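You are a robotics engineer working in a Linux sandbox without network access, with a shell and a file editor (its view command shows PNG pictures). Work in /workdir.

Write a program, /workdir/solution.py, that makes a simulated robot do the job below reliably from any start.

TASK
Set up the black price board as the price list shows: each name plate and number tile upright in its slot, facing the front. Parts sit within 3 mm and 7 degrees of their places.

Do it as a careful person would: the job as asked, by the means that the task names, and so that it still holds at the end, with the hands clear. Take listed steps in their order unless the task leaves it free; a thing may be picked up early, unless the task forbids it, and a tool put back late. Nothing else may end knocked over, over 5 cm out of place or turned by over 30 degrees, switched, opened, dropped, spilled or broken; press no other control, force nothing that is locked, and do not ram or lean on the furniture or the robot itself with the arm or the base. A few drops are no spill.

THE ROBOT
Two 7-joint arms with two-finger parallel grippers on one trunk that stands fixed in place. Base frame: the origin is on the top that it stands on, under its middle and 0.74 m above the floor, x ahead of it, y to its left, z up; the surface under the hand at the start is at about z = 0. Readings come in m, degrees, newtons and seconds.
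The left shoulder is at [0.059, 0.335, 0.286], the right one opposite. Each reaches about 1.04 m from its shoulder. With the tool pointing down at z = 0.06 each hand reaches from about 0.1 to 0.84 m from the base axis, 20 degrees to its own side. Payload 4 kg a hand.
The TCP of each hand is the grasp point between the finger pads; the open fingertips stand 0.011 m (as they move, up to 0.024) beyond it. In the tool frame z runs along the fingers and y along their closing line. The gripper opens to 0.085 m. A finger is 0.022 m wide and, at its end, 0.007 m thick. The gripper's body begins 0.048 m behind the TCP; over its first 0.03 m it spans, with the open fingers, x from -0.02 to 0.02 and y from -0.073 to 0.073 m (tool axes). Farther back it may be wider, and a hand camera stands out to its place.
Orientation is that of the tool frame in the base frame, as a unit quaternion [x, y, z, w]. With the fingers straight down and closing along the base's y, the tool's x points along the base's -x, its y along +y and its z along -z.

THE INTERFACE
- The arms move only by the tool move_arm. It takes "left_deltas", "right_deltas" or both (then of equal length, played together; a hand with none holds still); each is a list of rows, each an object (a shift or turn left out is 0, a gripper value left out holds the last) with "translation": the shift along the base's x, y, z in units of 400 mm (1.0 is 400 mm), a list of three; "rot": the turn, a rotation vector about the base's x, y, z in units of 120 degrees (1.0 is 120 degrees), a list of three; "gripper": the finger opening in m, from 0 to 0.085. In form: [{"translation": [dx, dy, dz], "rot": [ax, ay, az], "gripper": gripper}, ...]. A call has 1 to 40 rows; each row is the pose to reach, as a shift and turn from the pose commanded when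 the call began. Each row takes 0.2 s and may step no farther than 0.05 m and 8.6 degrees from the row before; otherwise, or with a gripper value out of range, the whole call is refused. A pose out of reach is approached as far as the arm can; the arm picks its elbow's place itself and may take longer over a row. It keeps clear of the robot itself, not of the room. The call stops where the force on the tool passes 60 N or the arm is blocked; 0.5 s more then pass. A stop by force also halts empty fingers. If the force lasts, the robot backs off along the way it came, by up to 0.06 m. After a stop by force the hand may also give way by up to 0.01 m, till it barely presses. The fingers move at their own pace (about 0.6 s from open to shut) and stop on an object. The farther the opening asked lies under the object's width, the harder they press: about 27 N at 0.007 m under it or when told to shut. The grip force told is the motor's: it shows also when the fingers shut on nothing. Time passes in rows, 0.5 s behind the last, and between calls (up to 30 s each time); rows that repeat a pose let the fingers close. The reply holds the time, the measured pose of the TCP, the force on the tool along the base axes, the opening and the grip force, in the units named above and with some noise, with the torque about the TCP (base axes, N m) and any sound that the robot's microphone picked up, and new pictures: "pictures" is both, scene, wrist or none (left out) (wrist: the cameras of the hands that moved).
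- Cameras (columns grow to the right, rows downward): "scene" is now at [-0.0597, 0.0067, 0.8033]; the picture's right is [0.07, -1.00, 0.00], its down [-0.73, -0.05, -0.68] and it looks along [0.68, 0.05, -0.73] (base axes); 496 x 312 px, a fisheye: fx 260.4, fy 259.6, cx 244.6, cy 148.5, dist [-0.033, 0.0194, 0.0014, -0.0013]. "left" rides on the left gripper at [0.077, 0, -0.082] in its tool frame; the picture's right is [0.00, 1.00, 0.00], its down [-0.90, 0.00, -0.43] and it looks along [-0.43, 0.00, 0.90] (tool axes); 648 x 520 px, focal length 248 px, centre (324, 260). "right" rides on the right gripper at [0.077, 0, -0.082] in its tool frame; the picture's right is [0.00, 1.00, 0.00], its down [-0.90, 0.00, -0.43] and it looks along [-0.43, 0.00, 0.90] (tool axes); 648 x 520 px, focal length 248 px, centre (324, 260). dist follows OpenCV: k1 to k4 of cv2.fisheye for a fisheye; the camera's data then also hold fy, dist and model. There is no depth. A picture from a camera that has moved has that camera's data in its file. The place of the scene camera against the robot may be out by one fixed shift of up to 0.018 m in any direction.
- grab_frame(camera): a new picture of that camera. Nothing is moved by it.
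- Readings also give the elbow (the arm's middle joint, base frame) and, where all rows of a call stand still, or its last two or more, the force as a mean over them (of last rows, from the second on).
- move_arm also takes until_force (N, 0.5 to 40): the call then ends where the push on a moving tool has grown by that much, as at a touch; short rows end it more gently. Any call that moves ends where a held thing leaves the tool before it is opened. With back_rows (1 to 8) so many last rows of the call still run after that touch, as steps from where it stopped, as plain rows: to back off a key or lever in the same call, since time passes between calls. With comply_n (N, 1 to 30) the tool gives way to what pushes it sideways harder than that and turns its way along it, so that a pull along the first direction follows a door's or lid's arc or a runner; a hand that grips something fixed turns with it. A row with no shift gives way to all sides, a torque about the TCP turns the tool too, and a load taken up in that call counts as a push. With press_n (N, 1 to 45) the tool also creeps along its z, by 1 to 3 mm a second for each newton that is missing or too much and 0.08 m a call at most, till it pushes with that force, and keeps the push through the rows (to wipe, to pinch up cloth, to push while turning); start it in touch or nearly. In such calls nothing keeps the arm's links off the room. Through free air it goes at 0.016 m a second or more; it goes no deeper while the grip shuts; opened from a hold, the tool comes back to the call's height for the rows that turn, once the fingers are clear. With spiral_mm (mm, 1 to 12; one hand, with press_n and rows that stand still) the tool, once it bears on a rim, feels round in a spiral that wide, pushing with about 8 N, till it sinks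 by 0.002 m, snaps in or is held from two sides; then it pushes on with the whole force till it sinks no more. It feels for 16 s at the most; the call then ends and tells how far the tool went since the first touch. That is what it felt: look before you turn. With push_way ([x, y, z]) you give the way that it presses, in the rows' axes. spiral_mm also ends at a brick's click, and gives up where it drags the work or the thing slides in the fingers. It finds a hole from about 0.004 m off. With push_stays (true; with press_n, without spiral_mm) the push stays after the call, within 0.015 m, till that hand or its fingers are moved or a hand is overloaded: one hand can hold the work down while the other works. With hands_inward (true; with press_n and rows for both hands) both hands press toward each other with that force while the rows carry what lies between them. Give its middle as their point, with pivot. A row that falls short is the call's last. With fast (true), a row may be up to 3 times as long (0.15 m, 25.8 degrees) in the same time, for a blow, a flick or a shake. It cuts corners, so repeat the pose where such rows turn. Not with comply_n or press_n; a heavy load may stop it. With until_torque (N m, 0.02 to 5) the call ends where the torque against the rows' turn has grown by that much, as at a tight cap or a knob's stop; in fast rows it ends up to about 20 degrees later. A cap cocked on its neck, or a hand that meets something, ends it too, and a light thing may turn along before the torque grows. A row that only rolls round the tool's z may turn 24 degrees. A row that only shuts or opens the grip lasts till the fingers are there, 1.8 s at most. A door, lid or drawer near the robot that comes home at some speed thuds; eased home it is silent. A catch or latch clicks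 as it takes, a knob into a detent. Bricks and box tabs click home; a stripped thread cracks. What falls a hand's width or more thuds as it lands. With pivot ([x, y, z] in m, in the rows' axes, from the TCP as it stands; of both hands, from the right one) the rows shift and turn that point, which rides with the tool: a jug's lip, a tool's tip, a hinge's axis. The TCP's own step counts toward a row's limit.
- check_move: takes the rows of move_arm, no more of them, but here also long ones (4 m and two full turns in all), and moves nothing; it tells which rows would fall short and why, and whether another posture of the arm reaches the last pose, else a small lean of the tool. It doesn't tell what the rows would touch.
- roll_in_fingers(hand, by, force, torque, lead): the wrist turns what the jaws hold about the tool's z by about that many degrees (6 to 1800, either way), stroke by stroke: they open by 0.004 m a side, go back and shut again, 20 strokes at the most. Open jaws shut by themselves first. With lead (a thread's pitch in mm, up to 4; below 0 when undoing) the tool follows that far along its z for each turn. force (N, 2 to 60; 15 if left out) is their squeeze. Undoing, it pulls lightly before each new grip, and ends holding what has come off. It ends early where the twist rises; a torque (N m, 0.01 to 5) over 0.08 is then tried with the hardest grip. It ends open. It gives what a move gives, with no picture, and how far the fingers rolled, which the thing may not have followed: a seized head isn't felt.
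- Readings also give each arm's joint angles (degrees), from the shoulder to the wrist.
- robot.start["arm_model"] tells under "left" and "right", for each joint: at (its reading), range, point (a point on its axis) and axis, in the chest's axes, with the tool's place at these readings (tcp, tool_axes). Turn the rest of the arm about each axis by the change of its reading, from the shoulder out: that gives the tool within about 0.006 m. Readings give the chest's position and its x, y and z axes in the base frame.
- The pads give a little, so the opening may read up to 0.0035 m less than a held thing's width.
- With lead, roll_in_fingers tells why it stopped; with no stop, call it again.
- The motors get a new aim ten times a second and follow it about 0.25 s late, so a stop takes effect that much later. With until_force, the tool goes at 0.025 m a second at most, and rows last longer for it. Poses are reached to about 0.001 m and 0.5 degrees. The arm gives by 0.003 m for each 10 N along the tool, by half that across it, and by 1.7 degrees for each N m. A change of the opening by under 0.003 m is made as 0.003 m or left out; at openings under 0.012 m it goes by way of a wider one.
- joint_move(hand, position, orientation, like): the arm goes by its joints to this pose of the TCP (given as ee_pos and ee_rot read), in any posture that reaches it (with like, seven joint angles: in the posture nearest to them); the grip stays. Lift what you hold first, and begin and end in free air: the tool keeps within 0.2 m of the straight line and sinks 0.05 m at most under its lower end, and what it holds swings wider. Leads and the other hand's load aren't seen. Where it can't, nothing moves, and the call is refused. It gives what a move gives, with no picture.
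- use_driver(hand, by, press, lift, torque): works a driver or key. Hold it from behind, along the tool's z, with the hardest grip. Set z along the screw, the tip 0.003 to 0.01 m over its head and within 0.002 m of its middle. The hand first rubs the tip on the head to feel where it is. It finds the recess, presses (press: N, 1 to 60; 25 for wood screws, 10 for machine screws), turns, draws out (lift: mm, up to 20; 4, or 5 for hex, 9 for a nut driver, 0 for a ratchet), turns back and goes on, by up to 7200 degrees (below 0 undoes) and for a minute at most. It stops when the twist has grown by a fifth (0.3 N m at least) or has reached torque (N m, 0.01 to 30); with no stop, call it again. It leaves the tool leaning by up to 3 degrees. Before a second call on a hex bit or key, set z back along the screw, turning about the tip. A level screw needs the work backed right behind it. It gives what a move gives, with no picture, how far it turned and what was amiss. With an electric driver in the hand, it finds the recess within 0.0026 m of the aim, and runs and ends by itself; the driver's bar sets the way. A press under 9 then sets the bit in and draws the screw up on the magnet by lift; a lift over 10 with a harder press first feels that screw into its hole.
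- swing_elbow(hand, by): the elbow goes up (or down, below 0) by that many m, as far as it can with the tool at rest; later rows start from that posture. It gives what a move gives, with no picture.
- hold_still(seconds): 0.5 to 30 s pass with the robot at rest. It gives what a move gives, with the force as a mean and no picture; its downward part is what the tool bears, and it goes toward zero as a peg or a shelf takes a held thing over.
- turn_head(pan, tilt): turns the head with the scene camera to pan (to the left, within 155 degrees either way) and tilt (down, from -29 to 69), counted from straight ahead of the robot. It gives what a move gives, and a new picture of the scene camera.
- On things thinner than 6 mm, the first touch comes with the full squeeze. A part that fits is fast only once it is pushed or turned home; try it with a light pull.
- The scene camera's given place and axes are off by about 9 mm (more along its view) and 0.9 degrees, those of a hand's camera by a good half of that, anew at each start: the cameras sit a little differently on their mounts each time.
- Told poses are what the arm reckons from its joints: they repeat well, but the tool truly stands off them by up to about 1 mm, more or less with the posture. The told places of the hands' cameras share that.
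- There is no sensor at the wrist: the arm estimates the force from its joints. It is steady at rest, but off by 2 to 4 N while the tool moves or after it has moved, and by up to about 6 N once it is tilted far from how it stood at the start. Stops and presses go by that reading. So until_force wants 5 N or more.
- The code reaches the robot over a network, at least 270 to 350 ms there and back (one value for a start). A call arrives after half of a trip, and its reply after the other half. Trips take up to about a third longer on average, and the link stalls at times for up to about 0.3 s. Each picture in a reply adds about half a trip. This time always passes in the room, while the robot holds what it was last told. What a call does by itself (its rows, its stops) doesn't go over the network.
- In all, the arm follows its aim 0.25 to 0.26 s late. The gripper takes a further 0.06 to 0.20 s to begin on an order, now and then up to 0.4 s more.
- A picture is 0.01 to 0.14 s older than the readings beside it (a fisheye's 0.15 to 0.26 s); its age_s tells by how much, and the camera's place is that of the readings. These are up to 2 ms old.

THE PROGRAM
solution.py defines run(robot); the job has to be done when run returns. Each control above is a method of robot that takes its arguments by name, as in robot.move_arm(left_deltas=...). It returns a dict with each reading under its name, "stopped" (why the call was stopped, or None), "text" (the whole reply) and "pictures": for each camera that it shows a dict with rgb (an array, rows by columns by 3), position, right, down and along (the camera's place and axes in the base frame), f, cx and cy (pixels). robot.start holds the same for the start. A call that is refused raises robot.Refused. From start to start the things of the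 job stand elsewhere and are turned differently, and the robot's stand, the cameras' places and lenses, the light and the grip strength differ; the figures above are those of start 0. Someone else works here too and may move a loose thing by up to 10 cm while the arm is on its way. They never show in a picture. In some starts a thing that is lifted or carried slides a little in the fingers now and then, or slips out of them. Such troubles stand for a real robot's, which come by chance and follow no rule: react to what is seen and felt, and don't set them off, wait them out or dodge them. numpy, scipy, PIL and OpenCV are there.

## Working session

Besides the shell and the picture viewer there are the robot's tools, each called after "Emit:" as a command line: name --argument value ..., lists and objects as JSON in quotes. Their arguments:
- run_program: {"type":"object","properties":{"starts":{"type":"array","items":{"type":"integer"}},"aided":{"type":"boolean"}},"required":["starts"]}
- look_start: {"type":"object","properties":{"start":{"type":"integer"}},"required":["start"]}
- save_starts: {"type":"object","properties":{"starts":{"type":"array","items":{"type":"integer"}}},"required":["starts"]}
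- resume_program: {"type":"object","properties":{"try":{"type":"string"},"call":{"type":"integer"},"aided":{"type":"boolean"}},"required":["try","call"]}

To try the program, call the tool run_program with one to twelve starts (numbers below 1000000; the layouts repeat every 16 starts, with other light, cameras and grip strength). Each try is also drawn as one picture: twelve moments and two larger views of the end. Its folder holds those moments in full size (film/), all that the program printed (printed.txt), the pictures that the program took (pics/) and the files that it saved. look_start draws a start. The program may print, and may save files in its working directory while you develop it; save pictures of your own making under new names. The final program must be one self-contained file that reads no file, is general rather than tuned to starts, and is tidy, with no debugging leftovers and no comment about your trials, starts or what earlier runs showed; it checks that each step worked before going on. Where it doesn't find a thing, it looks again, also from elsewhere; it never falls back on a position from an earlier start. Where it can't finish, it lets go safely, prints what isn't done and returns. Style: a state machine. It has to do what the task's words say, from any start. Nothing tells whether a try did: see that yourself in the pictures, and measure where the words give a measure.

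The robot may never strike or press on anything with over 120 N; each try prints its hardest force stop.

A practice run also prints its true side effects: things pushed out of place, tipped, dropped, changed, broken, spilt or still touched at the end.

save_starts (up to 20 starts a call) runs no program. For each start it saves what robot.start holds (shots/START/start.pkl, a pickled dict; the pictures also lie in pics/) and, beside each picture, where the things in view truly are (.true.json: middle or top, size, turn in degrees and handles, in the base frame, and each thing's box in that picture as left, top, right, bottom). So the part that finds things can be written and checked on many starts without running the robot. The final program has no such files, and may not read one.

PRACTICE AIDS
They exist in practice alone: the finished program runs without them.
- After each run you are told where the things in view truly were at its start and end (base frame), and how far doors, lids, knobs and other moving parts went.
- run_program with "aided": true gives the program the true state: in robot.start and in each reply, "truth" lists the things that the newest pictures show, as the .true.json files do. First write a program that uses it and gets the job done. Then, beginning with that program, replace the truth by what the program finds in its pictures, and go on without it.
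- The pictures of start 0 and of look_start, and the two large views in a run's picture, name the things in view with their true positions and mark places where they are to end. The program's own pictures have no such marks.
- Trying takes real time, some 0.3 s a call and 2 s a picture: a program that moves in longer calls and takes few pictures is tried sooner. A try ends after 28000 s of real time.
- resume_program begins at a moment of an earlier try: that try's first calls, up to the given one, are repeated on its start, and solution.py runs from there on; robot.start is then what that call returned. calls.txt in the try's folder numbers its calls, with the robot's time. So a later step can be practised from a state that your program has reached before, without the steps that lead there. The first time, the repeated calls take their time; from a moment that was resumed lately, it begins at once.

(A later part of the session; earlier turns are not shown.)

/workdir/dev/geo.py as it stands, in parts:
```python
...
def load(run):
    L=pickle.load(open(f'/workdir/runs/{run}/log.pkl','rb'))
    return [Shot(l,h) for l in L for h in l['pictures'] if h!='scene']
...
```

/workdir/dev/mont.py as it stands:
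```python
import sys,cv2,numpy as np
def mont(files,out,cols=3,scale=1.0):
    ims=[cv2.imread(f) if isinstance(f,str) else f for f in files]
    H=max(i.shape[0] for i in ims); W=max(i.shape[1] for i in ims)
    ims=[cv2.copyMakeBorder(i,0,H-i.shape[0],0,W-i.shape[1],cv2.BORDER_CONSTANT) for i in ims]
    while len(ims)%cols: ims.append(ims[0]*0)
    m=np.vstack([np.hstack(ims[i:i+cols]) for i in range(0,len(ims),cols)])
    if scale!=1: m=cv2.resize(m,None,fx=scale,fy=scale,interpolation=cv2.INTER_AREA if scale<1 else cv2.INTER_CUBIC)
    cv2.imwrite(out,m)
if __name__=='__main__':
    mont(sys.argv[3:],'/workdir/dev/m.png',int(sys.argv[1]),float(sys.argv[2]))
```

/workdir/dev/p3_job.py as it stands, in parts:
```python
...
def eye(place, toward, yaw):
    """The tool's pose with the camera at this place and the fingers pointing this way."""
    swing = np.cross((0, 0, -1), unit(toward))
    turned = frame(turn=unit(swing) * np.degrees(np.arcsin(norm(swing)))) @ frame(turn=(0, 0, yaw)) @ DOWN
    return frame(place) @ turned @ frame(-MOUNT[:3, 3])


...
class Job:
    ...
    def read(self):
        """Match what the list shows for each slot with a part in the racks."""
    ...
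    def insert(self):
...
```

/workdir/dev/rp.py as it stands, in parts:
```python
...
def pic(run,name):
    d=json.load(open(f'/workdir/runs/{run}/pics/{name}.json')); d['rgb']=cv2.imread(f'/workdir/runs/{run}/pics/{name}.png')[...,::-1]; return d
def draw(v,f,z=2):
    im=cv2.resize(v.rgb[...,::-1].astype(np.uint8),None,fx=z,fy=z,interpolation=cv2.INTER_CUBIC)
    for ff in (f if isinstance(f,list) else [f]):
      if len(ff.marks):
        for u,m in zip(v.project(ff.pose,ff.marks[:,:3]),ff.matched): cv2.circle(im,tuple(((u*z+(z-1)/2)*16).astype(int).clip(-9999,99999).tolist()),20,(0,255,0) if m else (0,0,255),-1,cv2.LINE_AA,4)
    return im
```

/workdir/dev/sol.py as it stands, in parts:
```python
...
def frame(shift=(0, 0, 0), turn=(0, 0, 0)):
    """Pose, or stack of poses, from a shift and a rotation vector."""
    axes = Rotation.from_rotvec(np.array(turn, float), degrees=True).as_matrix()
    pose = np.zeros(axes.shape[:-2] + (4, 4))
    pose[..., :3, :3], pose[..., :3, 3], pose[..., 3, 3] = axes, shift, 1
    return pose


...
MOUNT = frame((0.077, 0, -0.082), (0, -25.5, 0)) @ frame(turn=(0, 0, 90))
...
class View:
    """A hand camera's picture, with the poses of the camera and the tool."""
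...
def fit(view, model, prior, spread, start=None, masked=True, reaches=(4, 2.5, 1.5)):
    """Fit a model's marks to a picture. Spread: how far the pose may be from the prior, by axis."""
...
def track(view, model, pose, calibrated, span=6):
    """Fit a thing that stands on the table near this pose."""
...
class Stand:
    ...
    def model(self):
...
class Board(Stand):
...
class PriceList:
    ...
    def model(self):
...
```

```bash
cd /workdir/runs; grep -n -B14 -A14 -m1 'TROUBLE AIM' 010_start4/debug.txt | cut -c1-220; echo; grep -n -B10 -A20 -m1 'TROUBLE APP' 010_start10/debug.txt | cut -c1-260; cat ../dev/rp.py
```

```text
306-  #174 pic left 41
307-   sight number rack True q0=0.86 qmax=0.86 n=1 [ 267.25  502.62 -126.  ] [-0.65 -0.16 -0.52 -0.    0.16 -0.  ]
308-  #175 t=318.0 move left 7 [0.3151, 0.5677, 0.1022] w 0.0238 F [-0.4, 4.6, 2.1] j [-175  -53  -96  120  -59   68   53]  
309-      err [ 0.4  -0.22  0.49] [-0.03  0.15  0.1 ]
310-  #176 t=319.9 move left 3 [0.315, 0.5677, 0.102] w 0.0082 F [-0.2, 4.5, 2.1] j [-175  -53  -96  120  -59   68   53]  
311-  #177 t=321.6 move left 4 [0.3149, 0.5675, 0.1205] w 0.0082 F [0.9, 0.5, -0.9] j [-174  -51  -94  119  -56   70   51]  
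312-CARRY cpu=17 
313-  #178 t=323.8 move left 6 [0.3149, 0.5675, 0.2303] w 0.0082 F [-1.0, 0.8, 0.6] j [-168  -43  -82  108  -43   82   42]  
314-  #179 t=328.4 move left 14 [0.2691, 0.0498, 0.2299] w 0.0082 F [-1.4, 2.1, -0.9] j [-85 -74 -53 109 -59 117 -68]  
315-  #180 pic left 42
316-   sight price board True q0=0.92 qmax=0.92 n=1 [319.2  131.34 -84.98] [-0.32  0.23  0.04  0.01  0.01  0.02]
317-AIM cpu=18 
318-  #181 t=330.8 move left 1 [0.2564, 0.0472, 0.2296] w 0.0082 F [0.3, -0.2, -0.6] j [-82 -73 -53 110 -59 116 -70]  
319-  #182 t=333.9 move left 20 [0.2548, 0.0478, 0.1799] w 0.0082 F [0.8, 1.2, 0.6] j [-84 -80 -54 115 -64 117 -67]  
320:TROUBLE AIM Refused('row 1 steps farther than a row can; nothing moved')
321-CARRY cpu=18 
322-  #183 t=335.7 move left 3 [0.2544, 0.0477, 0.2311] w 0.0082 F [-0.8, 0.6, -0.4] j [-82 -74 -52 109 -58 117 -70]  
323-  #184 t=336.9 move left 1 [0.2685, 0.0486, 0.2299] w 0.0082 F [-2.0, 1.0, -0.7] j [-83 -71 -56 109 -59 114 -71]  
324-  #185 pic left 43
325-   sight price board True q0=0.91 qmax=0.91 n=1 [320.13 131.91 -84.94] [-0.81  1.2   0.21  0.08 -0.03  0.06]
326-AIM cpu=18 
327-  #186 t=338.6 move left 1 [0.2597, 0.0477, 0.2293] w 0.0082 F [-0.2, 0.3, 1.1] j [-82 -71 -55 109 -58 114 -72]  
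328-  #187 t=342.4 move left 20 [0.256, 0.0475, 0.1613] w 0.0082 F [1.5, 2.1, 2.5] j [-84 -83 -54 117 -66 117 -66]  
329-  #188 t=343.5 move left 7 [0.256, 0.0475, 0.1612] w 0.0082 F [1.5, 2.2, 2.4] j [-84 -83 -54 117 -66 117 -66]  
330-      err [ 2.86 -0.3  62.55] [-0.09 -0.26  0.11]
331-  #189 pic left 44
332-   part q=0.74 40 45 [-0.   -0.52  0.24 -0.24 -0.66 -0.7 ]
333-   part q=0.74 39 45 [-0.21 -0.52  0.72 -0.27 -1.15 -0.81]
334-   sight price board True q0=0.89 qmax=0.89 n=1 [319.25 131.16 -84.82] [-0.14  0.26  0.3   0.08 -0.    0.18]

410-RELEASE cpu=17 
411-  #230 t=407.7 move right 3 [0.3581, -0.1921, 0.1334] w 0.0241 F [-0.1, 0.2, -0.6] j [-134  -30 -117  130  -60   62  144]  
412-  #231 t=409.1 move right 3 [0.3579, -0.1928, 0.1901] w 0.0241 F [1.0, -1.4, -1.5] j [-126  -22 -110  124  -50   65  131]  
413-  #232 pic right 51
414-   sight price board True q0=0.93 qmax=0.93 n=1 [ 301.17 -165.4   -93.52] [ 0.32  1.19  0.38 -0.11 -0.02  0.48]
415-   part q=0.79 42 46 [-0.   -0.76  0.35 -0.74 -0.02  0.27]
416-CHOOSE cpu=17 
417-APPROACH cpu=17 (2, 0.018, '->', 0, 0.124)
418-  #233 t=414.5 move right 20 [0.2135, -0.5995, 0.3457] w 0.0241 F [-0.4, -0.4, -0.4] j [-158  -11  -81  100  -12   81   27]  
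419-  #234 t=415.8 move right 2 [0.2062, -0.6264, 0.355] w 0.0241 F [0.0, -0.1, -0.8] j [-176  -16  -90   94  -16   85   27]  
420:TROUBLE APPROACH Trouble('the right hand did not get where it should')
421-  #235 t=417.9 move left 3 [0.2003, 0.6405, 0.3592] w 0.0241 F [0.2, -1.1, -0.9] j [ 79  -4 146  94   2  84   2]  
422-APPROACH cpu=17 (2, 0.018, '->', 0, 0.124)
423-  #236 check ['left'] every row is in reach
424-   grip left [ -1.67   0.    31.88 -12.56  -0.   179.56]
425-  #237 t=423.1 move left 20 [0.3428, -0.1101, 0.2043] w 0.0241 F [-0.5, -0.2, -0.7] j [ 96  47  76  89 -53  77  64]  
426-  #238 t=424.3 move left 2 [0.3579, -0.1859, 0.1895] w 0.0241 F [1.1, -0.8, -0.3] j [ 88  53  68  73 -55  81  69]  
427-  #239 pic left 52
428-   sight price board True q0=0.93 qmax=0.93 n=1 [ 300.35 -164.24  -93.48] [-0.78  0.3  -0.52 -0.05  0.26  0.52]
429-PICK cpu=18 
430-  #240 t=426.8 move left 6 [0.3575, -0.1845, 0.1615] w 0.0241 F [0.6, -1.0, -0.2] j [ 88  54  66  76 -56  77  71]  
431-      err [0.15 0.3  0.26] [-0.21  0.03 -0.26]
432-  #241 pic left 53
433-   sight price board True q0=0.91 qmax=0.91 n=1 [ 300.73 -164.55  -93.51] [-0.5   0.69 -0.55 -0.07  0.14  0.49]
434-  #242 t=429.5 move left 7 [0.358, -0.1846, 0.1311] w 0.0241 F [-0.7, -0.9, -0.9] j [ 88  56  65  78 -58  74  73]  
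435-      err [ 0.23  0.13 -0.12] [-0.09 -0.   -0.23]
436-  #243 t=431.1 move left 3 [0.3578, -0.1848, 0.1316] w 0.008 F [-0.4, -0.6, 0.3] j [ 88  56  65  78 -58  74  73]  
437-  #244 t=432.6 move left 4 [0.3576, -0.1848, 0.1494] w 0.008 F [-0.6, -1.7, -2.2] j [ 88  55  66  77 -58  76  72]  
438-CARRY cpu=18 
439-  #245 t=434.4 move left 5 [0.3584, -0.1845, 0.23] w 0.008 F [-0.1, -0.6, -1.6] j [ 88  50  69  69 -53  85  67]  
440-  #246 t=436.0 move left 4 [0.2359, -0.2826, 0.2299] w 0.008 F [1.3, -0.6, -0.4] j [ 98  54  69  59 -55  87  48]  
import json,glob,re,sys
from sol import *
from mont import mont
np.set_printoptions(precision=2,suppress=True,linewidth=200)
def mm(p): s=shift_and_turn(p); return np.r_[s[:3]*1000,s[3:]]
def un(six): six=np.array(six,float); return frame(six[:3]/1000,six[3:])
def pic(run,name):
    d=json.load(open(f'/workdir/runs/{run}/pics/{name}.json')); d['rgb']=cv2.imread(f'/workdir/runs/{run}/pics/{name}.png')[...,::-1]; return d
def draw(v,f,z=2):
    im=cv2.resize(v.rgb[...,::-1].astype(np.uint8),None,fx=z,fy=z,interpolation=cv2.INTER_CUBIC)
    for ff in (f if isinstance(f,list) else [f]):
      if len(ff.marks):
        for u,m in zip(v.project(ff.pose,ff.marks[:,:3]),ff.matched): cv2.circle(im,tuple(((u*z+(z-1)/2)*16).astype(int).clip(-9999,99999).tolist()),20,(0,255,0) if m else (0,0,255),-1,cv2.LINE_AA,4)
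    return im
```

```bash
cd /workdir/dev; cat > t_fk.py <<'E'
import pickle,re,sys
from rp import *
S=pickle.load(open('/workdir/shots/4/start.pkl','rb'))
for side in ('left','right'):
    m=S['arm_model'][side]
    for k in m: print(side,k,m[k])
E
python3 t_fk.py; grep '^  #.* move left' ../runs/010_start4/debug.txt | awk '{print}' | sed -E 's/ w [0-9.]+ F \[[^]]*\]//' | cut -c1-110 | head -60
```

```text
left at [6.0, 8.92, 27.45, 87.17, -4.13, 84.91, -158.49]
left range [[-175.0, 175.0], [-126.0, 126.0], [-175.0, 175.0], [2.0, 145.0], [-175.0, 175.0], [-117.0, 117.0], [-175.0, 175.0]]
left point [[0.06, 0.33, -0.1283], [0.0606, 0.3353, 0.0], [0.0937, 0.3383, 0.2079], [0.1284, 0.3289, 0.4152], [0.3238, 0.3992, 0.3963], [0.4221, 0.4378, 0.3869], [0.4222, 0.4375, 0.2195]]
left axis [[0.0, 0.0, -1.0], [0.1046, 0.9945, 0.0], [0.1543, -0.0162, 0.9879], [-0.3601, 0.9302, 0.0715], [0.9266, 0.3655, -0.0887], [-0.367, 0.9302, -0.0003], [0.0002, -0.0002, -1.0]]
left slides [False, False, False, False, False, False, False]
left tcp [0.4222, 0.4375, 0.0774]
left tool_axes [[-1.0, -0.0004, -0.0002], [-0.0004, 1.0, -0.0002], [0.0002, -0.0002, -1.0]]
right at [49.56, 25.14, 0.33, 79.07, -0.12, 75.78, 130.84]
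right range [[-175.0, 175.0], [-126.0, 126.0], [-175.0, 175.0], [2.0, 145.0], [-175.0, 175.0], [-117.0, 117.0], [-175.0, 175.0]]
right point [[0.06, -0.33, -0.1283], [0.0641, -0.3335, 0.0], [0.1269, -0.2696, 0.1905], [0.1801, -0.1974, 0.3809], [0.3072, -0.0403, 0.3297], [0.3741, 0.0376, 0.3037], [0.3741, 0.0377, 0.1362]]
right axis [[0.0, 0.0, 1.0], [-0.761, 0.6487, 0.0], [-0.2756, -0.3233, -0.9053], [-0.7577, 0.6526, -0.0024], [-0.6331, -0.7341, 0.2456], [-0.7573, 0.6531, -0.0003], [-0.0003, 0.0002, 1.0]]
right slides [False, False, False, False, False, False, False]
right tcp [0.3741, 0.0377, -0.0058]
right tool_axes [[-1.0, -0.0013, -0.0003], [-0.0013, 1.0, -0.0002], [0.0003, -0.0002, -1.0]]
  #1 t=6.9 move left 3 [0.4221, 0.4375, 0.3632] j [   6    9   28   87   -4   85 -158]  
  #9 t=24.0 move left 20 [0.3067, 0.104, 0.2648] j [ 32  16  -6  98  -5  80 -75]  
  #10 t=25.9 move left 5 [0.2781, 0.0203, 0.2409] j [ 43  27 -15  87   3  84 -62]  
  #13 t=31.2 move left 11 [0.2992, 0.1217, 0.232] j [  39    7   -2  114    0   59 -113]  
  #16 t=37.1 move left 20 [0.3619, 0.1252, 0.2315] j [ 18  14 -19 107   5  60  43]  
  #17 t=39.6 move left 8 [0.3866, 0.1257, 0.232] j [ 10  18 -28 103   9  62 103]  
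  #20 t=45.0 move left 11 [0.3466, 0.2298, 0.2377] j [ 12  18 -13 102   6  79  54]  
  #23 t=48.6 move left 8 [0.2646, 0.1714, 0.229] j [ 21  -1 -17 123   0  57   1]  
  #26 t=52.2 move left 8 [0.2975, 0.0208, 0.2382] j [ 43  28 -12  86   2  84 -61]  
  #29 t=56.4 move left 11 [0.2987, 0.1217, 0.2321] j [  41    6    0  115    0   59 -113]  
  #31 t=60.9 move left 14 [0.1998, 0.6407, 0.3595] j [ 43 -19  89  94  19  87 -20]  
  #53 t=102.6 move left 20 [0.1169, -0.0175, 0.2321] j [ 63  18 -40 107  28  69 -39]  
  #54 t=104.0 move left 2 [0.1078, -0.0837, 0.2184] j [ 68  27 -41 100  37  70 -32]  
  #69 t=115.0 move left 16 [0.1814, 0.4984, 0.4182] j [ 33 -32  42  99  21 105   9]  
  #72 t=118.7 move left 8 [0.1618, 0.6193, 0.1952] j [ 50 -78  73 104  42  99  46]  
  #75 t=125.4 move left 20 [0.1946, 0.5848, 0.2297] j [ 45 -18  92 119  21  64 -59]  
  #76 t=130.0 move left 18 [0.2258, 0.5552, 0.2617] j [ 24   7 124 128 -39  71 -92]  
  #80 t=134.5 move left 11 [0.2572, 0.5189, 0.2528] j [ 42   8 111 121 -22  68 -70]  
  #83 t=137.9 move left 4 [0.2213, 0.5458, 0.2634] j [ 37 -20 117 119 -19  71 -62]  
  #85 t=142.8 move left 16 [0.2005, 0.6398, 0.3604] j [ 42 -17  90  94  17  86 -19]  
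  #130 t=230.3 move left 20 [0.1466, -0.1268, 0.1978] j [ 64  29 -23  91  13  62  -8]  
  #131 t=231.5 move left 1 [0.1443, -0.165, 0.1895] j [ 66  34 -24  85  15  64  -3]  
  #133 t=236.7 move left 18 [0.1438, -0.1632, 0.1019] j [ 67  41 -22  92  18  51  -5]  
  #135 t=239.6 move left 7 [0.1439, -0.164, 0.0717] j [ 67  44 -21  92  19  48  -6]  
  #136 t=241.6 move left 3 [0.1439, -0.1641, 0.0718] j [ 67  44 -21  92  19  48  -6]  
  #137 t=244.0 move left 4 [0.1429, -0.164, 0.0897] j [ 67  42 -22  92  19  50  -6]  
  #138 t=246.5 move left 8 [0.1425, -0.1638, 0.2296] j [ 65  32 -25  80  14  71  -2]  
  #139 t=250.5 move left 12 [0.3686, 0.2334, 0.2306] j [  8   8 -11 113   2  59  66]  
  #141 t=252.2 move left 1 [0.3523, 0.2319, 0.2307] j [  8   6 -12 115   2  59  65]  
  #142 t=256.1 move left 15 [0.3529, 0.2321, 0.1572] j [  9  14 -11 123   4  44  62]  
  #144 t=258.5 move left 4 [0.3693, 0.2335, 0.1541] j [  8  15 -11 122   4  43  63]  
  #145 t=261.4 move left 10 [0.3683, 0.234, 0.1318] j [  9  18 -10 124   5  39  62]  
  #146 t=263.5 move left 3 [0.3681, 0.2337, 0.1317] j [  9  18 -10 124   6  39  62]  
  #147 t=264.9 move left 3 [0.3683, 0.234, 0.1884] j [  8  12 -11 118   3  50  64]  
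  #150 t=270.8 move left 19 [0.2205, 0.4395, 0.1887] j [-17   0  21 133  -2  55 -15]  
  #152 t=274.9 move left 12 [0.2213, 0.439, 0.1313] j [-19   8  21 139  -8  40  -8]  
  #154 t=277.5 move left 6 [0.2212, 0.4385, 0.1015] j [-22  15  20 141 -12  34  -2]  
  #155 t=279.4 move left 3 [0.2211, 0.4384, 0.1012] j [-22  15  20 142 -12  34  -2]  
  #156 t=281.1 move left 4 [0.221, 0.4385, 0.1195] j [-20  11  21 140 -10  38  -6]  
  #157 t=283.9 move left 6 [0.2219, 0.4386, 0.2293] j [-16  -5  20 127  -1  65 -17]  
  #158 t=287.4 move left 9 [0.2632, 0.1106, 0.2296] j [ -62  -17  -84  121  -29   60 -103]  
  #160 t=289.2 move left 1 [0.2463, 0.1094, 0.2298] j [ -55  -18  -78  123  -29   60 -104]  
  #161 t=294.1 move left 20 [0.2471, 0.1099, 0.1318] j [ -83  -24 -106  134  -46   44  -85]  
  #162 t=296.3 move left 7 [0.2468, 0.1091, 0.0974] j [ -92  -29 -114  137  -57   41  -74]  
  #164 t=298.7 move left 4 [0.2637, 0.1107, 0.0946] j [ -95  -30 -116  136  -58   41  -72]  
  #165 t=301.6 move left 10 [0.2626, 0.1105, 0.0711] j [ -99  -34 -120  137  -66   40  -65]  
  #166 t=303.3 move left 3 [0.2626, 0.1105, 0.0701] j [ -99  -34 -120  137  -66   39  -64]  
  #167 t=306.1 move left 6 [0.2625, 0.1099, 0.1904] j [-73 -20 -95 126 -34  53 -98]  
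  #171 t=311.2 move left 12 [0.3146, 0.5679, 0.1902] j [-175  -28 -109  113  -30   61   26]  
  #173 t=315.1 move left 12 [0.3147, 0.5678, 0.132] j [-175  -42 -102  118  -48   62   43]  
  #175 t=318.0 move left 7 [0.3151, 0.5677, 0.1022] j [-175  -53  -96  120  -59   68   53]  
  #176 t=319.9 move left 3 [0.315, 0.5677, 0.102] j [-175  -53  -96  120  -59   68   53]  
  #177 t=321.6 move left 4 [0.3149, 0.5675, 0.1205] j [-174  -51  -94  119  -56   70   51]  
  #178 t=323.8 move left 6 [0.3149, 0.5675, 0.2303] j [-168  -43  -82  108  -43   82   42]  
  #179 t=328.4 move left 14 [0.2691, 0.0498, 0.2299] j [-85 -74 -53 109 -59 117 -68]  
  #181 t=330.8 move left 1 [0.2564, 0.0472, 0.2296] j [-82 -73 -53 110 -59 116 -70]  
  #182 t=333.9 move left 20 [0.2548, 0.0478, 0.1799] j [-84 -80 -54 115 -64 117 -67]  
  #183 t=335.7 move left 3 [0.2544, 0.0477, 0.2311] j [-82 -74 -52 109 -58 117 -70]  
  #184 t=336.9 move left 1 [0.2685, 0.0486, 0.2299] j [-83 -71 -56 109 -59 114 -71]  
  #186 t=338.6 move left 1 [0.2597, 0.0477, 0.2293] j [-82 -71 -55 109 -58 114 -72]  
```

```bash
cd /workdir/runs; cat 0*/debug.txt 2>/dev/null | grep ' check ' | grep -v 'every row' | sed -E 's/.*check //' | sed -E 's/[0-9]+\.[0-9]+/X/g' | cut -c1-230 | sort | uniq -c | sort -rn | head -12; cd ../dev; cat > rl.py <<'E'
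import pickle
from rp import *
def load(run):
    L=pickle.load(open(f'/workdir/runs/{run}/log.pkl','rb'))
    names=sorted(x.split('/')[-1][:-4] for x in glob.glob(f'/workdir/runs/{run}/pics/*.png'))
    return L,names
def view(run,k,L=None):
    "k-th grab (1-based)"
    L,names=load(run); n,cam,r=L['pics'][k-1]
    names=[x for x in names if not x.startswith('000')]
    tool=frame(r[cam+'_ee_pos'],Rotation.from_quat(r[cam+'_ee_rot']).as_rotvec(degrees=True))
    assert names[k-1].endswith(cam)
    return View(pic(run,names[k-1]),tool,L['mounts'][cam]),r
def true(r,name):
    t=[t for t in r['truth'] if t['name']==name][0]; return frame((*t['centre'][:2],0),(0,0,t['yaw']))
E
grep -B3 -m1 'TROUBLE AIM' ../runs/010_start0/debug.txt | head -2;  grep -B5 -m1 'TROUBLE AIM' ../runs/010_start0/debug.txt | grep pic; grep -B14 -m1 'TROUBLE AIM' ../runs/010_start11/debug.txt | grep pic; ls ../runs/010_start11/pics | head; cat mont.py
```

```text
     74 ['right'] right hand would fall short: row 5, 6, 7, 8, 9, 10 (row 5: the arm would meet the robot's body; short by X m and X degrees; another posture of the arm reaches the last pose)
     15 ['left'] left hand would fall short: row 6, 7, 8 (row 6: joint 6, 7 at its end (1 is at the shoulder); short by X m and X degrees; another posture of the arm reaches the last pose)
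      8 ['left'] left hand would fall short: row 7, 8 (row 7: the arm would meet the robot's body; short by X m and X degrees; another posture of the arm reaches the last pose)
      6 ['right'] right hand would fall short: row 4, 5, 6 (row 4: the arm would meet the robot's body; short by X m and X degrees; another posture of the arm reaches the last pose)
      6 ['right'] right hand would fall short: row 2, 3, 4, 5 (row 2: the arm would meet the robot's body; short by X m and X degrees; another posture of the arm reaches the last pose)
      6 ['left'] left hand would fall short: row 7, 8, 9 (row 7: the arm would meet the robot's body; short by X m and X degrees; another posture of the arm reaches the last pose)
      5 ['right'] right hand would fall short: row 7, 8, 9, 10 (row 7: the arm would meet the robot's body; short by X m and X degrees; another posture of the arm reaches the last pose)
      5 ['left'] left hand would fall short: row 5, 6 (row 5: joint 6, 7 at its end (1 is at the shoulder); short by X m and X degrees; another posture of the arm reaches the last pose)
      4 ['right'] right hand would fall short: row 7, 8, 9 (row 7: the arm would meet the robot's body; short by X m and X degrees; another posture of the arm reaches the last pose)
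      4 ['right'] right hand would fall short: row 5, 6, 7, 8, 9 (row 5: the arm would meet the robot's body; short by X m and X degrees; another posture of the arm reaches the last pose)
      3 ['right'] right hand would fall short: row 6, 7, 8 (row 6: the arm would meet the other arm; short by X m and X degrees; another posture of the arm reaches the last pose)
      2 ['right'] right hand would fall short: row 7, 8, 9, 10, 11, 12 (row 7: joint 7 at its end (1 is at the shoulder); short by X m and X degrees; another posture of the arm reaches the last pose)
   part q=0.63 41 45 [-0.27  0.13 -0.3  -0.08  0.34 -0.05]
   part q=0.63 41 45 [-0.54  0.13 -0.59 -0.08  0.5  -0.05]
  #177 pic right 43
  #76 pic right 19
  #79 pic right 20
000_left.json
000_left.png
000_right.json
000_right.png
000_scene.json
000_scene.png
010_left.json
010_left.png
013_left.json
013_left.png
import sys,cv2,numpy as np
def mont(files,out,cols=3,scale=1.0):
    ims=[cv2.imread(f) if isinstance(f,str) else f for f in files]
    H=max(i.shape[0] for i in ims); W=max(i.shape[1] for i in ims)
    ims=[cv2.copyMakeBorder(i,0,H-i.shape[0],0,W-i.shape[1],cv2.BORDER_CONSTANT) for i in ims]
    while len(ims)%cols: ims.append(ims[0]*0)
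    m=np.vstack([np.hstack(ims[i:i+cols]) for i in range(0,len(ims),cols)])
    if scale!=1: m=cv2.resize(m,None,fx=scale,fy=scale,interpolation=cv2.INTER_AREA if scale<1 else cv2.INTER_CUBIC)
    cv2.imwrite(out,m)
if __name__=='__main__':
    mont(sys.argv[3:],'/workdir/dev/m.png',int(sys.argv[1]),float(sys.argv[2]))
```

```bash
cd /workdir/dev; cat > t1.py <<'E'
from rl import *
ims=[]
for run,k in (('010_start0',43),('010_start11',19),('010_start11',20)):
    v,r=view(run,k); B=Board(); T=true(r,'price board'); m=B.model()
    f=track(v,m,T,True); print(f.quality,mm(inv(T)@f.pose))
    f0=fit(v,m,T,(0.001,0.001,0.001,.2,.2,.2)); print('  from truth',f0.quality,mm(inv(T)@f0.pose))
    ims.append(draw(v,f0,2))
mont(ims,'m.png',2,0.75)
E
python3 t1.py; grep 'robot.s body' ../runs/0*/debug.txt | cut -d: -f1 | uniq -c; grep -m12 -B2 'robot.s body' ../runs/010_start10/debug.txt | cut -c1-200 | head -20
```

```text
      1 ../runs/006_start0/debug.txt
      1 ../runs/009_start0/debug.txt
     15 ../runs/009_start10/debug.txt
      1 ../runs/009_start11/debug.txt
     11 ../runs/009_start4/debug.txt
      2 ../runs/010_start0/debug.txt
     93 ../runs/010_start10/debug.txt
      1 ../runs/010_start11/debug.txt
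     11 ../runs/010_start4/debug.txt
   chosen [2 3 0] [1. 1. 1.] 
   runner [0.78 0.9  0.79]
  #50 check ['right'] right hand would fall short: row 2, 3, 4, 5 (row 2: the arm would meet the robot's body; short by 0.019 m and 3.0 degrees; another posture of the arm reaches the last pose)
  #51 check ['right'] right hand would fall short: row 3, 4, 5 (row 3: the arm would meet the robot's body; short by 0.178 m and 10.0 degrees; another posture of the arm reaches the last pose)
  #52 check ['right'] right hand would fall short: row 2, 3, 4, 5 (row 2: the arm would meet the robot's body; short by 0.019 m and 1.0 degrees; another posture of the arm reaches the last pose)
  #53 check ['right'] right hand would fall short: row 2, 3, 4, 5 (row 2: the arm would meet the robot's body; short by 0.02 m and 2.0 degrees; another posture of the arm reaches the last pose)
  #54 t=92.6 move right 20 [0.1935, -0.6143, 0.3342] w 0.0234 F [0.4, -0.1, -1.0] j [-20   3  47  99  -1  82 -33]  
  #55 t=94.4 move right 5 [0.1997, -0.6399, 0.3597] w 0.0234 F [-0.1, 0.9, -1.7] j [-23   3  46  94  -2  83   4]  
  #56 check ['left'] left hand would fall short: row 7, 8 (row 7: the arm would meet the robot's body; short by 0.006 m and 28.0 degrees; another posture of the arm reaches the last pose)
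  #57 check ['right'] right hand would fall short: row 7, 8, 9 (row 7: the arm would meet the robot's body; short by 0.024 m and 72.0 degrees; another posture of the arm reaches the last pose)
  #58 check ['left'] left hand would fall short: row 7, 8, 9 (row 7: the arm would meet the robot's body; short by 0.008 m and 37.0 degrees; another posture of the arm reaches the last pose)
  #59 check ['right'] right hand would fall short: row 7, 8, 9 (row 7: the arm would meet the robot's body; short by 0.022 m and 67.0 degrees; another posture of the arm reaches the last pose)
  #60 check ['right'] right hand would fall short: row 7, 8, 9, 10 (row 7: the arm would meet the robot's body; short by 0.023 m and 73.0 degrees; another posture of the arm reaches the last pose)
  #61 check ['left'] left hand would fall short: row 7, 8 (row 7: the arm would meet the robot's body; short by 0.018 m and 83.0 degrees; another posture of the arm reaches the last pose)
  #62 check ['right'] right hand would fall short: row 4, 5, 6 (row 4: the arm would meet the robot's body; short by 0.103 m and 11.0 degrees; another posture of the arm reaches the last pose)
  #63 check ['right'] right hand would fall short: row 7 (row 7: the arm would meet the robot's body; short by 0.036 m and 84.0 degrees; another posture of the arm reaches the last pose)Traceback (most recent call last):
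  File "/workdir/dev/t1.py", line 4, in <module>
    v,r=view(run,k); B=Board(); T=true(r,'price board'); m=B.model()
        ~~~~^^^^^^^
  File "/workdir/dev/rl.py", line 11, in view
    tool=frame(r[cam+'_ee_pos'],Rotation.from_quat(r[cam+'_ee_rot']).as_rotvec(degrees=True))
               ~^^^^^^^^^^^^^^^
KeyError: 'right_ee_pos'
```

View /workdir/dev/m.png

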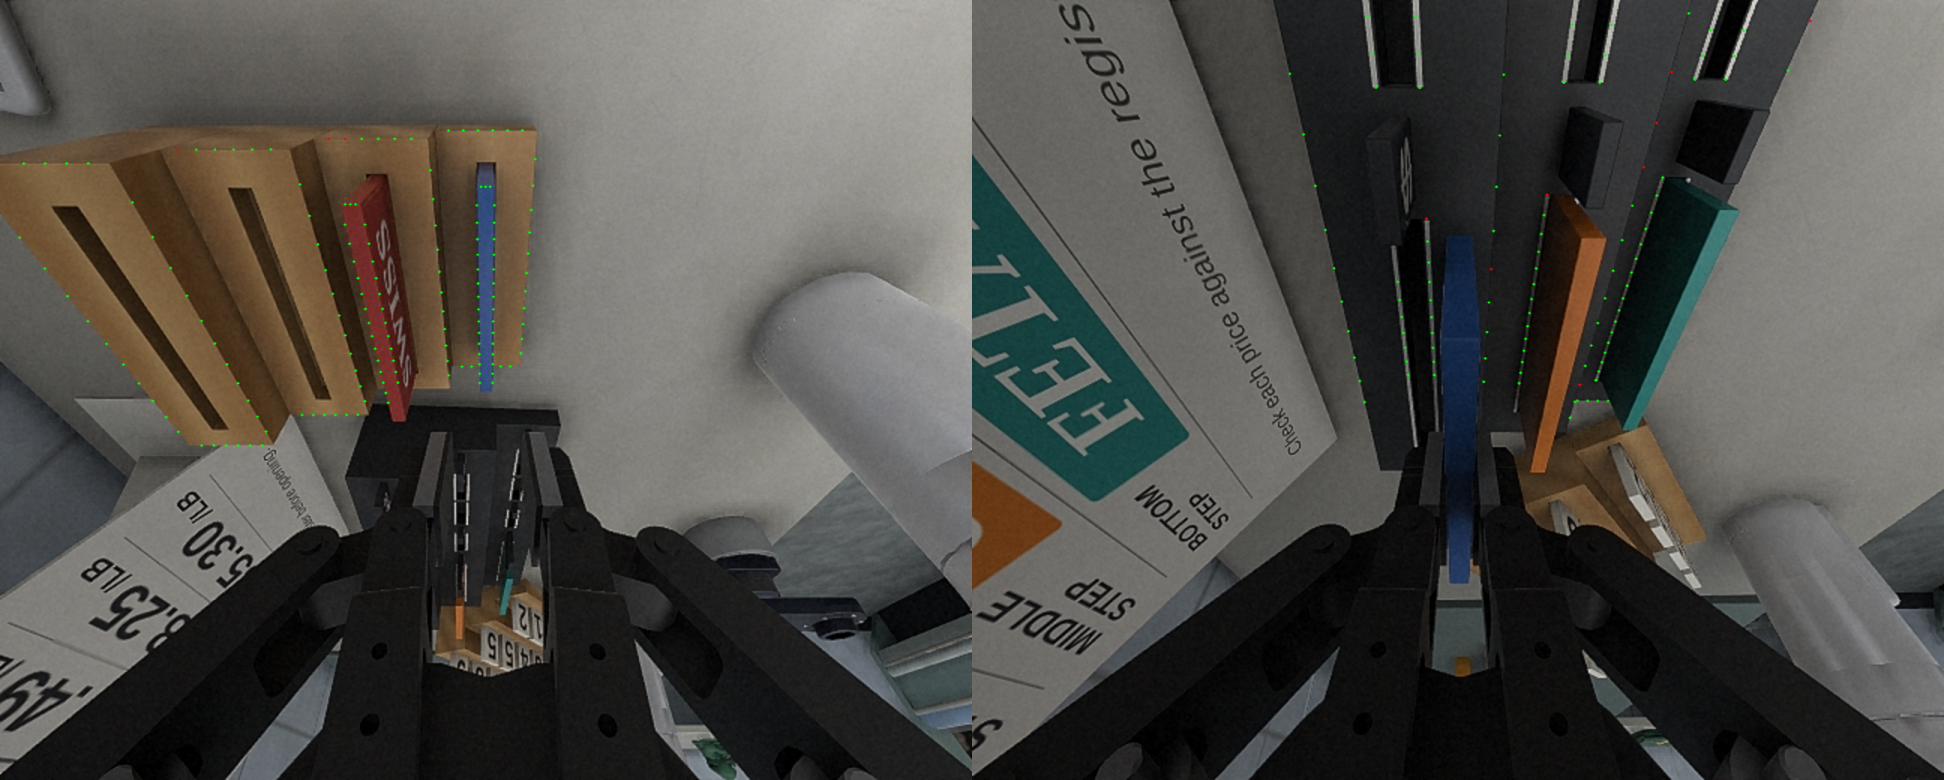

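```bash
cd /workdir/dev; python3 - <<'E'
s=open('rl.py').read()
s=s.replace("    tool=frame(r[cam+'_ee_pos'],Rotation.from_quat(r[cam+'_ee_rot']).as_rotvec(degrees=True))\n",
"""    if 'tools' in L: tool=L['tools'][k-1]
    else:
        d=pic(run,names[k-1]); C=np.eye(4); C[:3]=np.array([d['right'],d['down'],d['along'],d['position']]).T
        tool=C@inv(MOUNT)
""")
open('rl.py','w').write(s)
E
python3 - <<'E'
import sys; sys.path.insert(0,'/workdir/dev')
from rl import *
import pickle
S=pickle.load(open('/workdir/shots/0/start.pkl','rb'))
d=S['pictures']['right']; C=np.eye(4); C[:3]=np.array([d['right'],d['down'],d['along'],d['position']]).T
T=frame(S['right_ee_pos'],Rotation.from_quat(S['right_ee_rot']).as_rotvec(degrees=True))
print(mm(inv(MOUNT)@inv(T)@C))
E
python3 t1.py
```

```text
[-0.64 -0.34 -0.78  0.19  0.03 -0.05]
0.46153846153846156 [ 5.99 -1.32  0.4   0.15  0.    0.25]
  from truth 0.5555555555555556 [-0.56 -0.85  0.05  0.08 -0.12  0.03]
0.7380952380952381 [ 0.    1.03  1.84 -0.11 -0.47  0.65]
  from truth 0.7380952380952381 [ 0.04  0.66  1.37 -0.16 -0.41  0.53]
0.725 [ 0.71  0.09  0.04 -0.12  0.18  0.1 ]
  from truth 0.75 [ 0.68  0.05 -0.01 -0.12  0.19  0.08]
```

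View /workdir/dev/m.png

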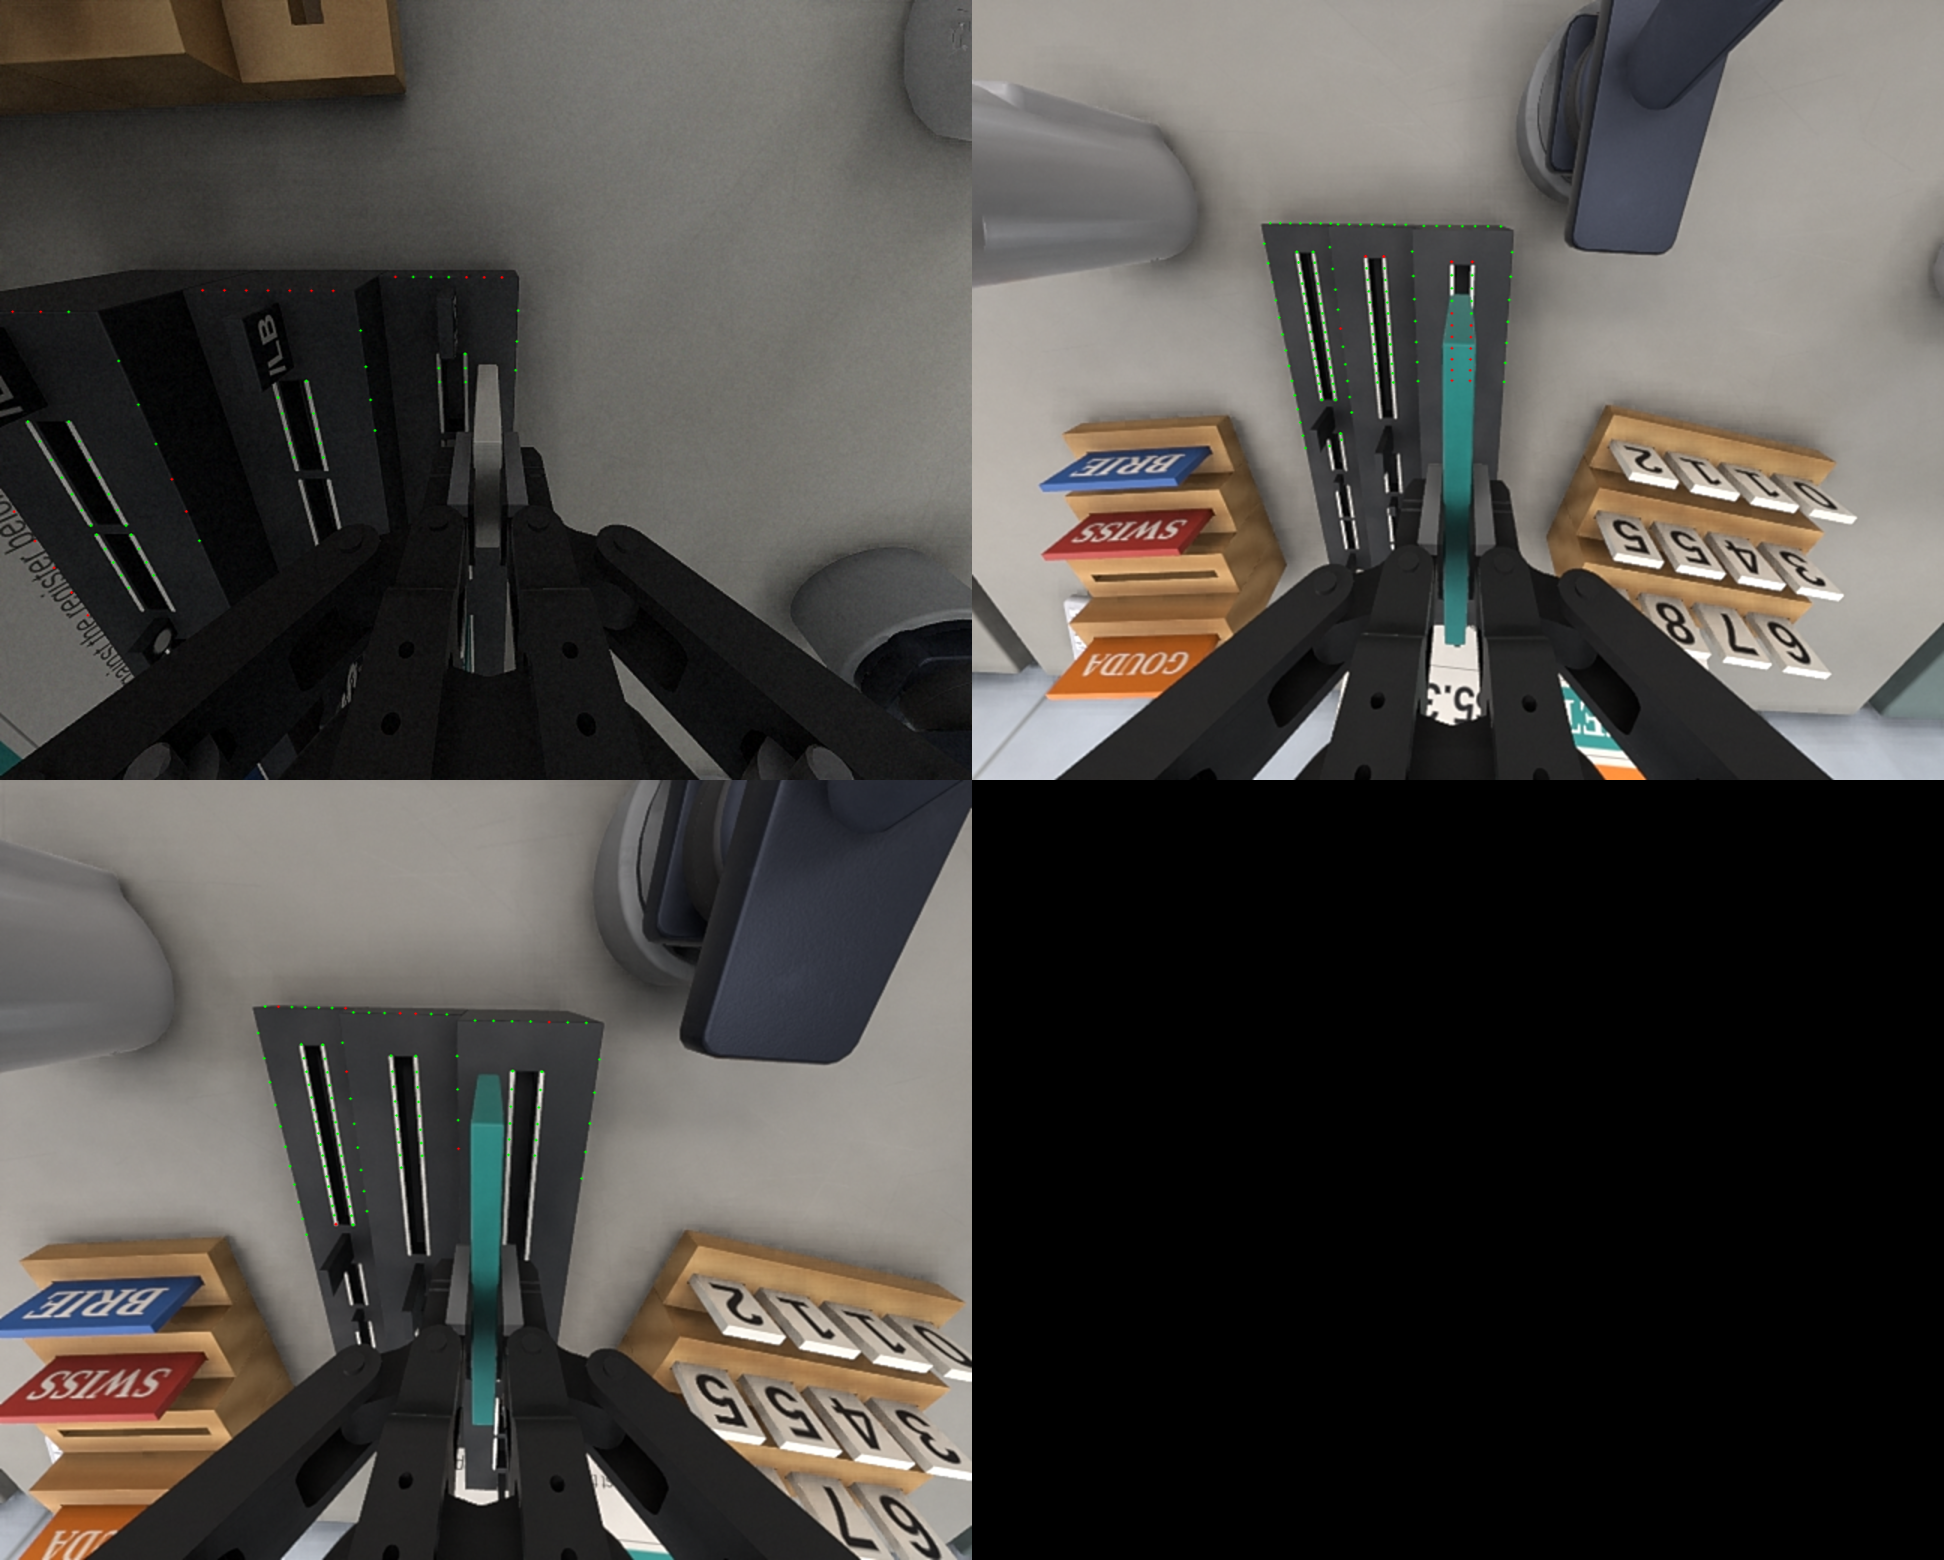

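```bash
cd /workdir/dev; ls ../runs/010_start10/film | head -20; python3 mont.py 2 1.0 $(ls ../runs/010_start10/film/*.png | sed -n '2p;4p;8p;12p')
```

```text
00_0s.png
01_28s.png
02_55s.png
03_93s.png
04_118s.png
05_154s.png
06_197s.png
07_248s.png
08_313s.png
09_429s.png
10_535s.png
11_640s.png
```

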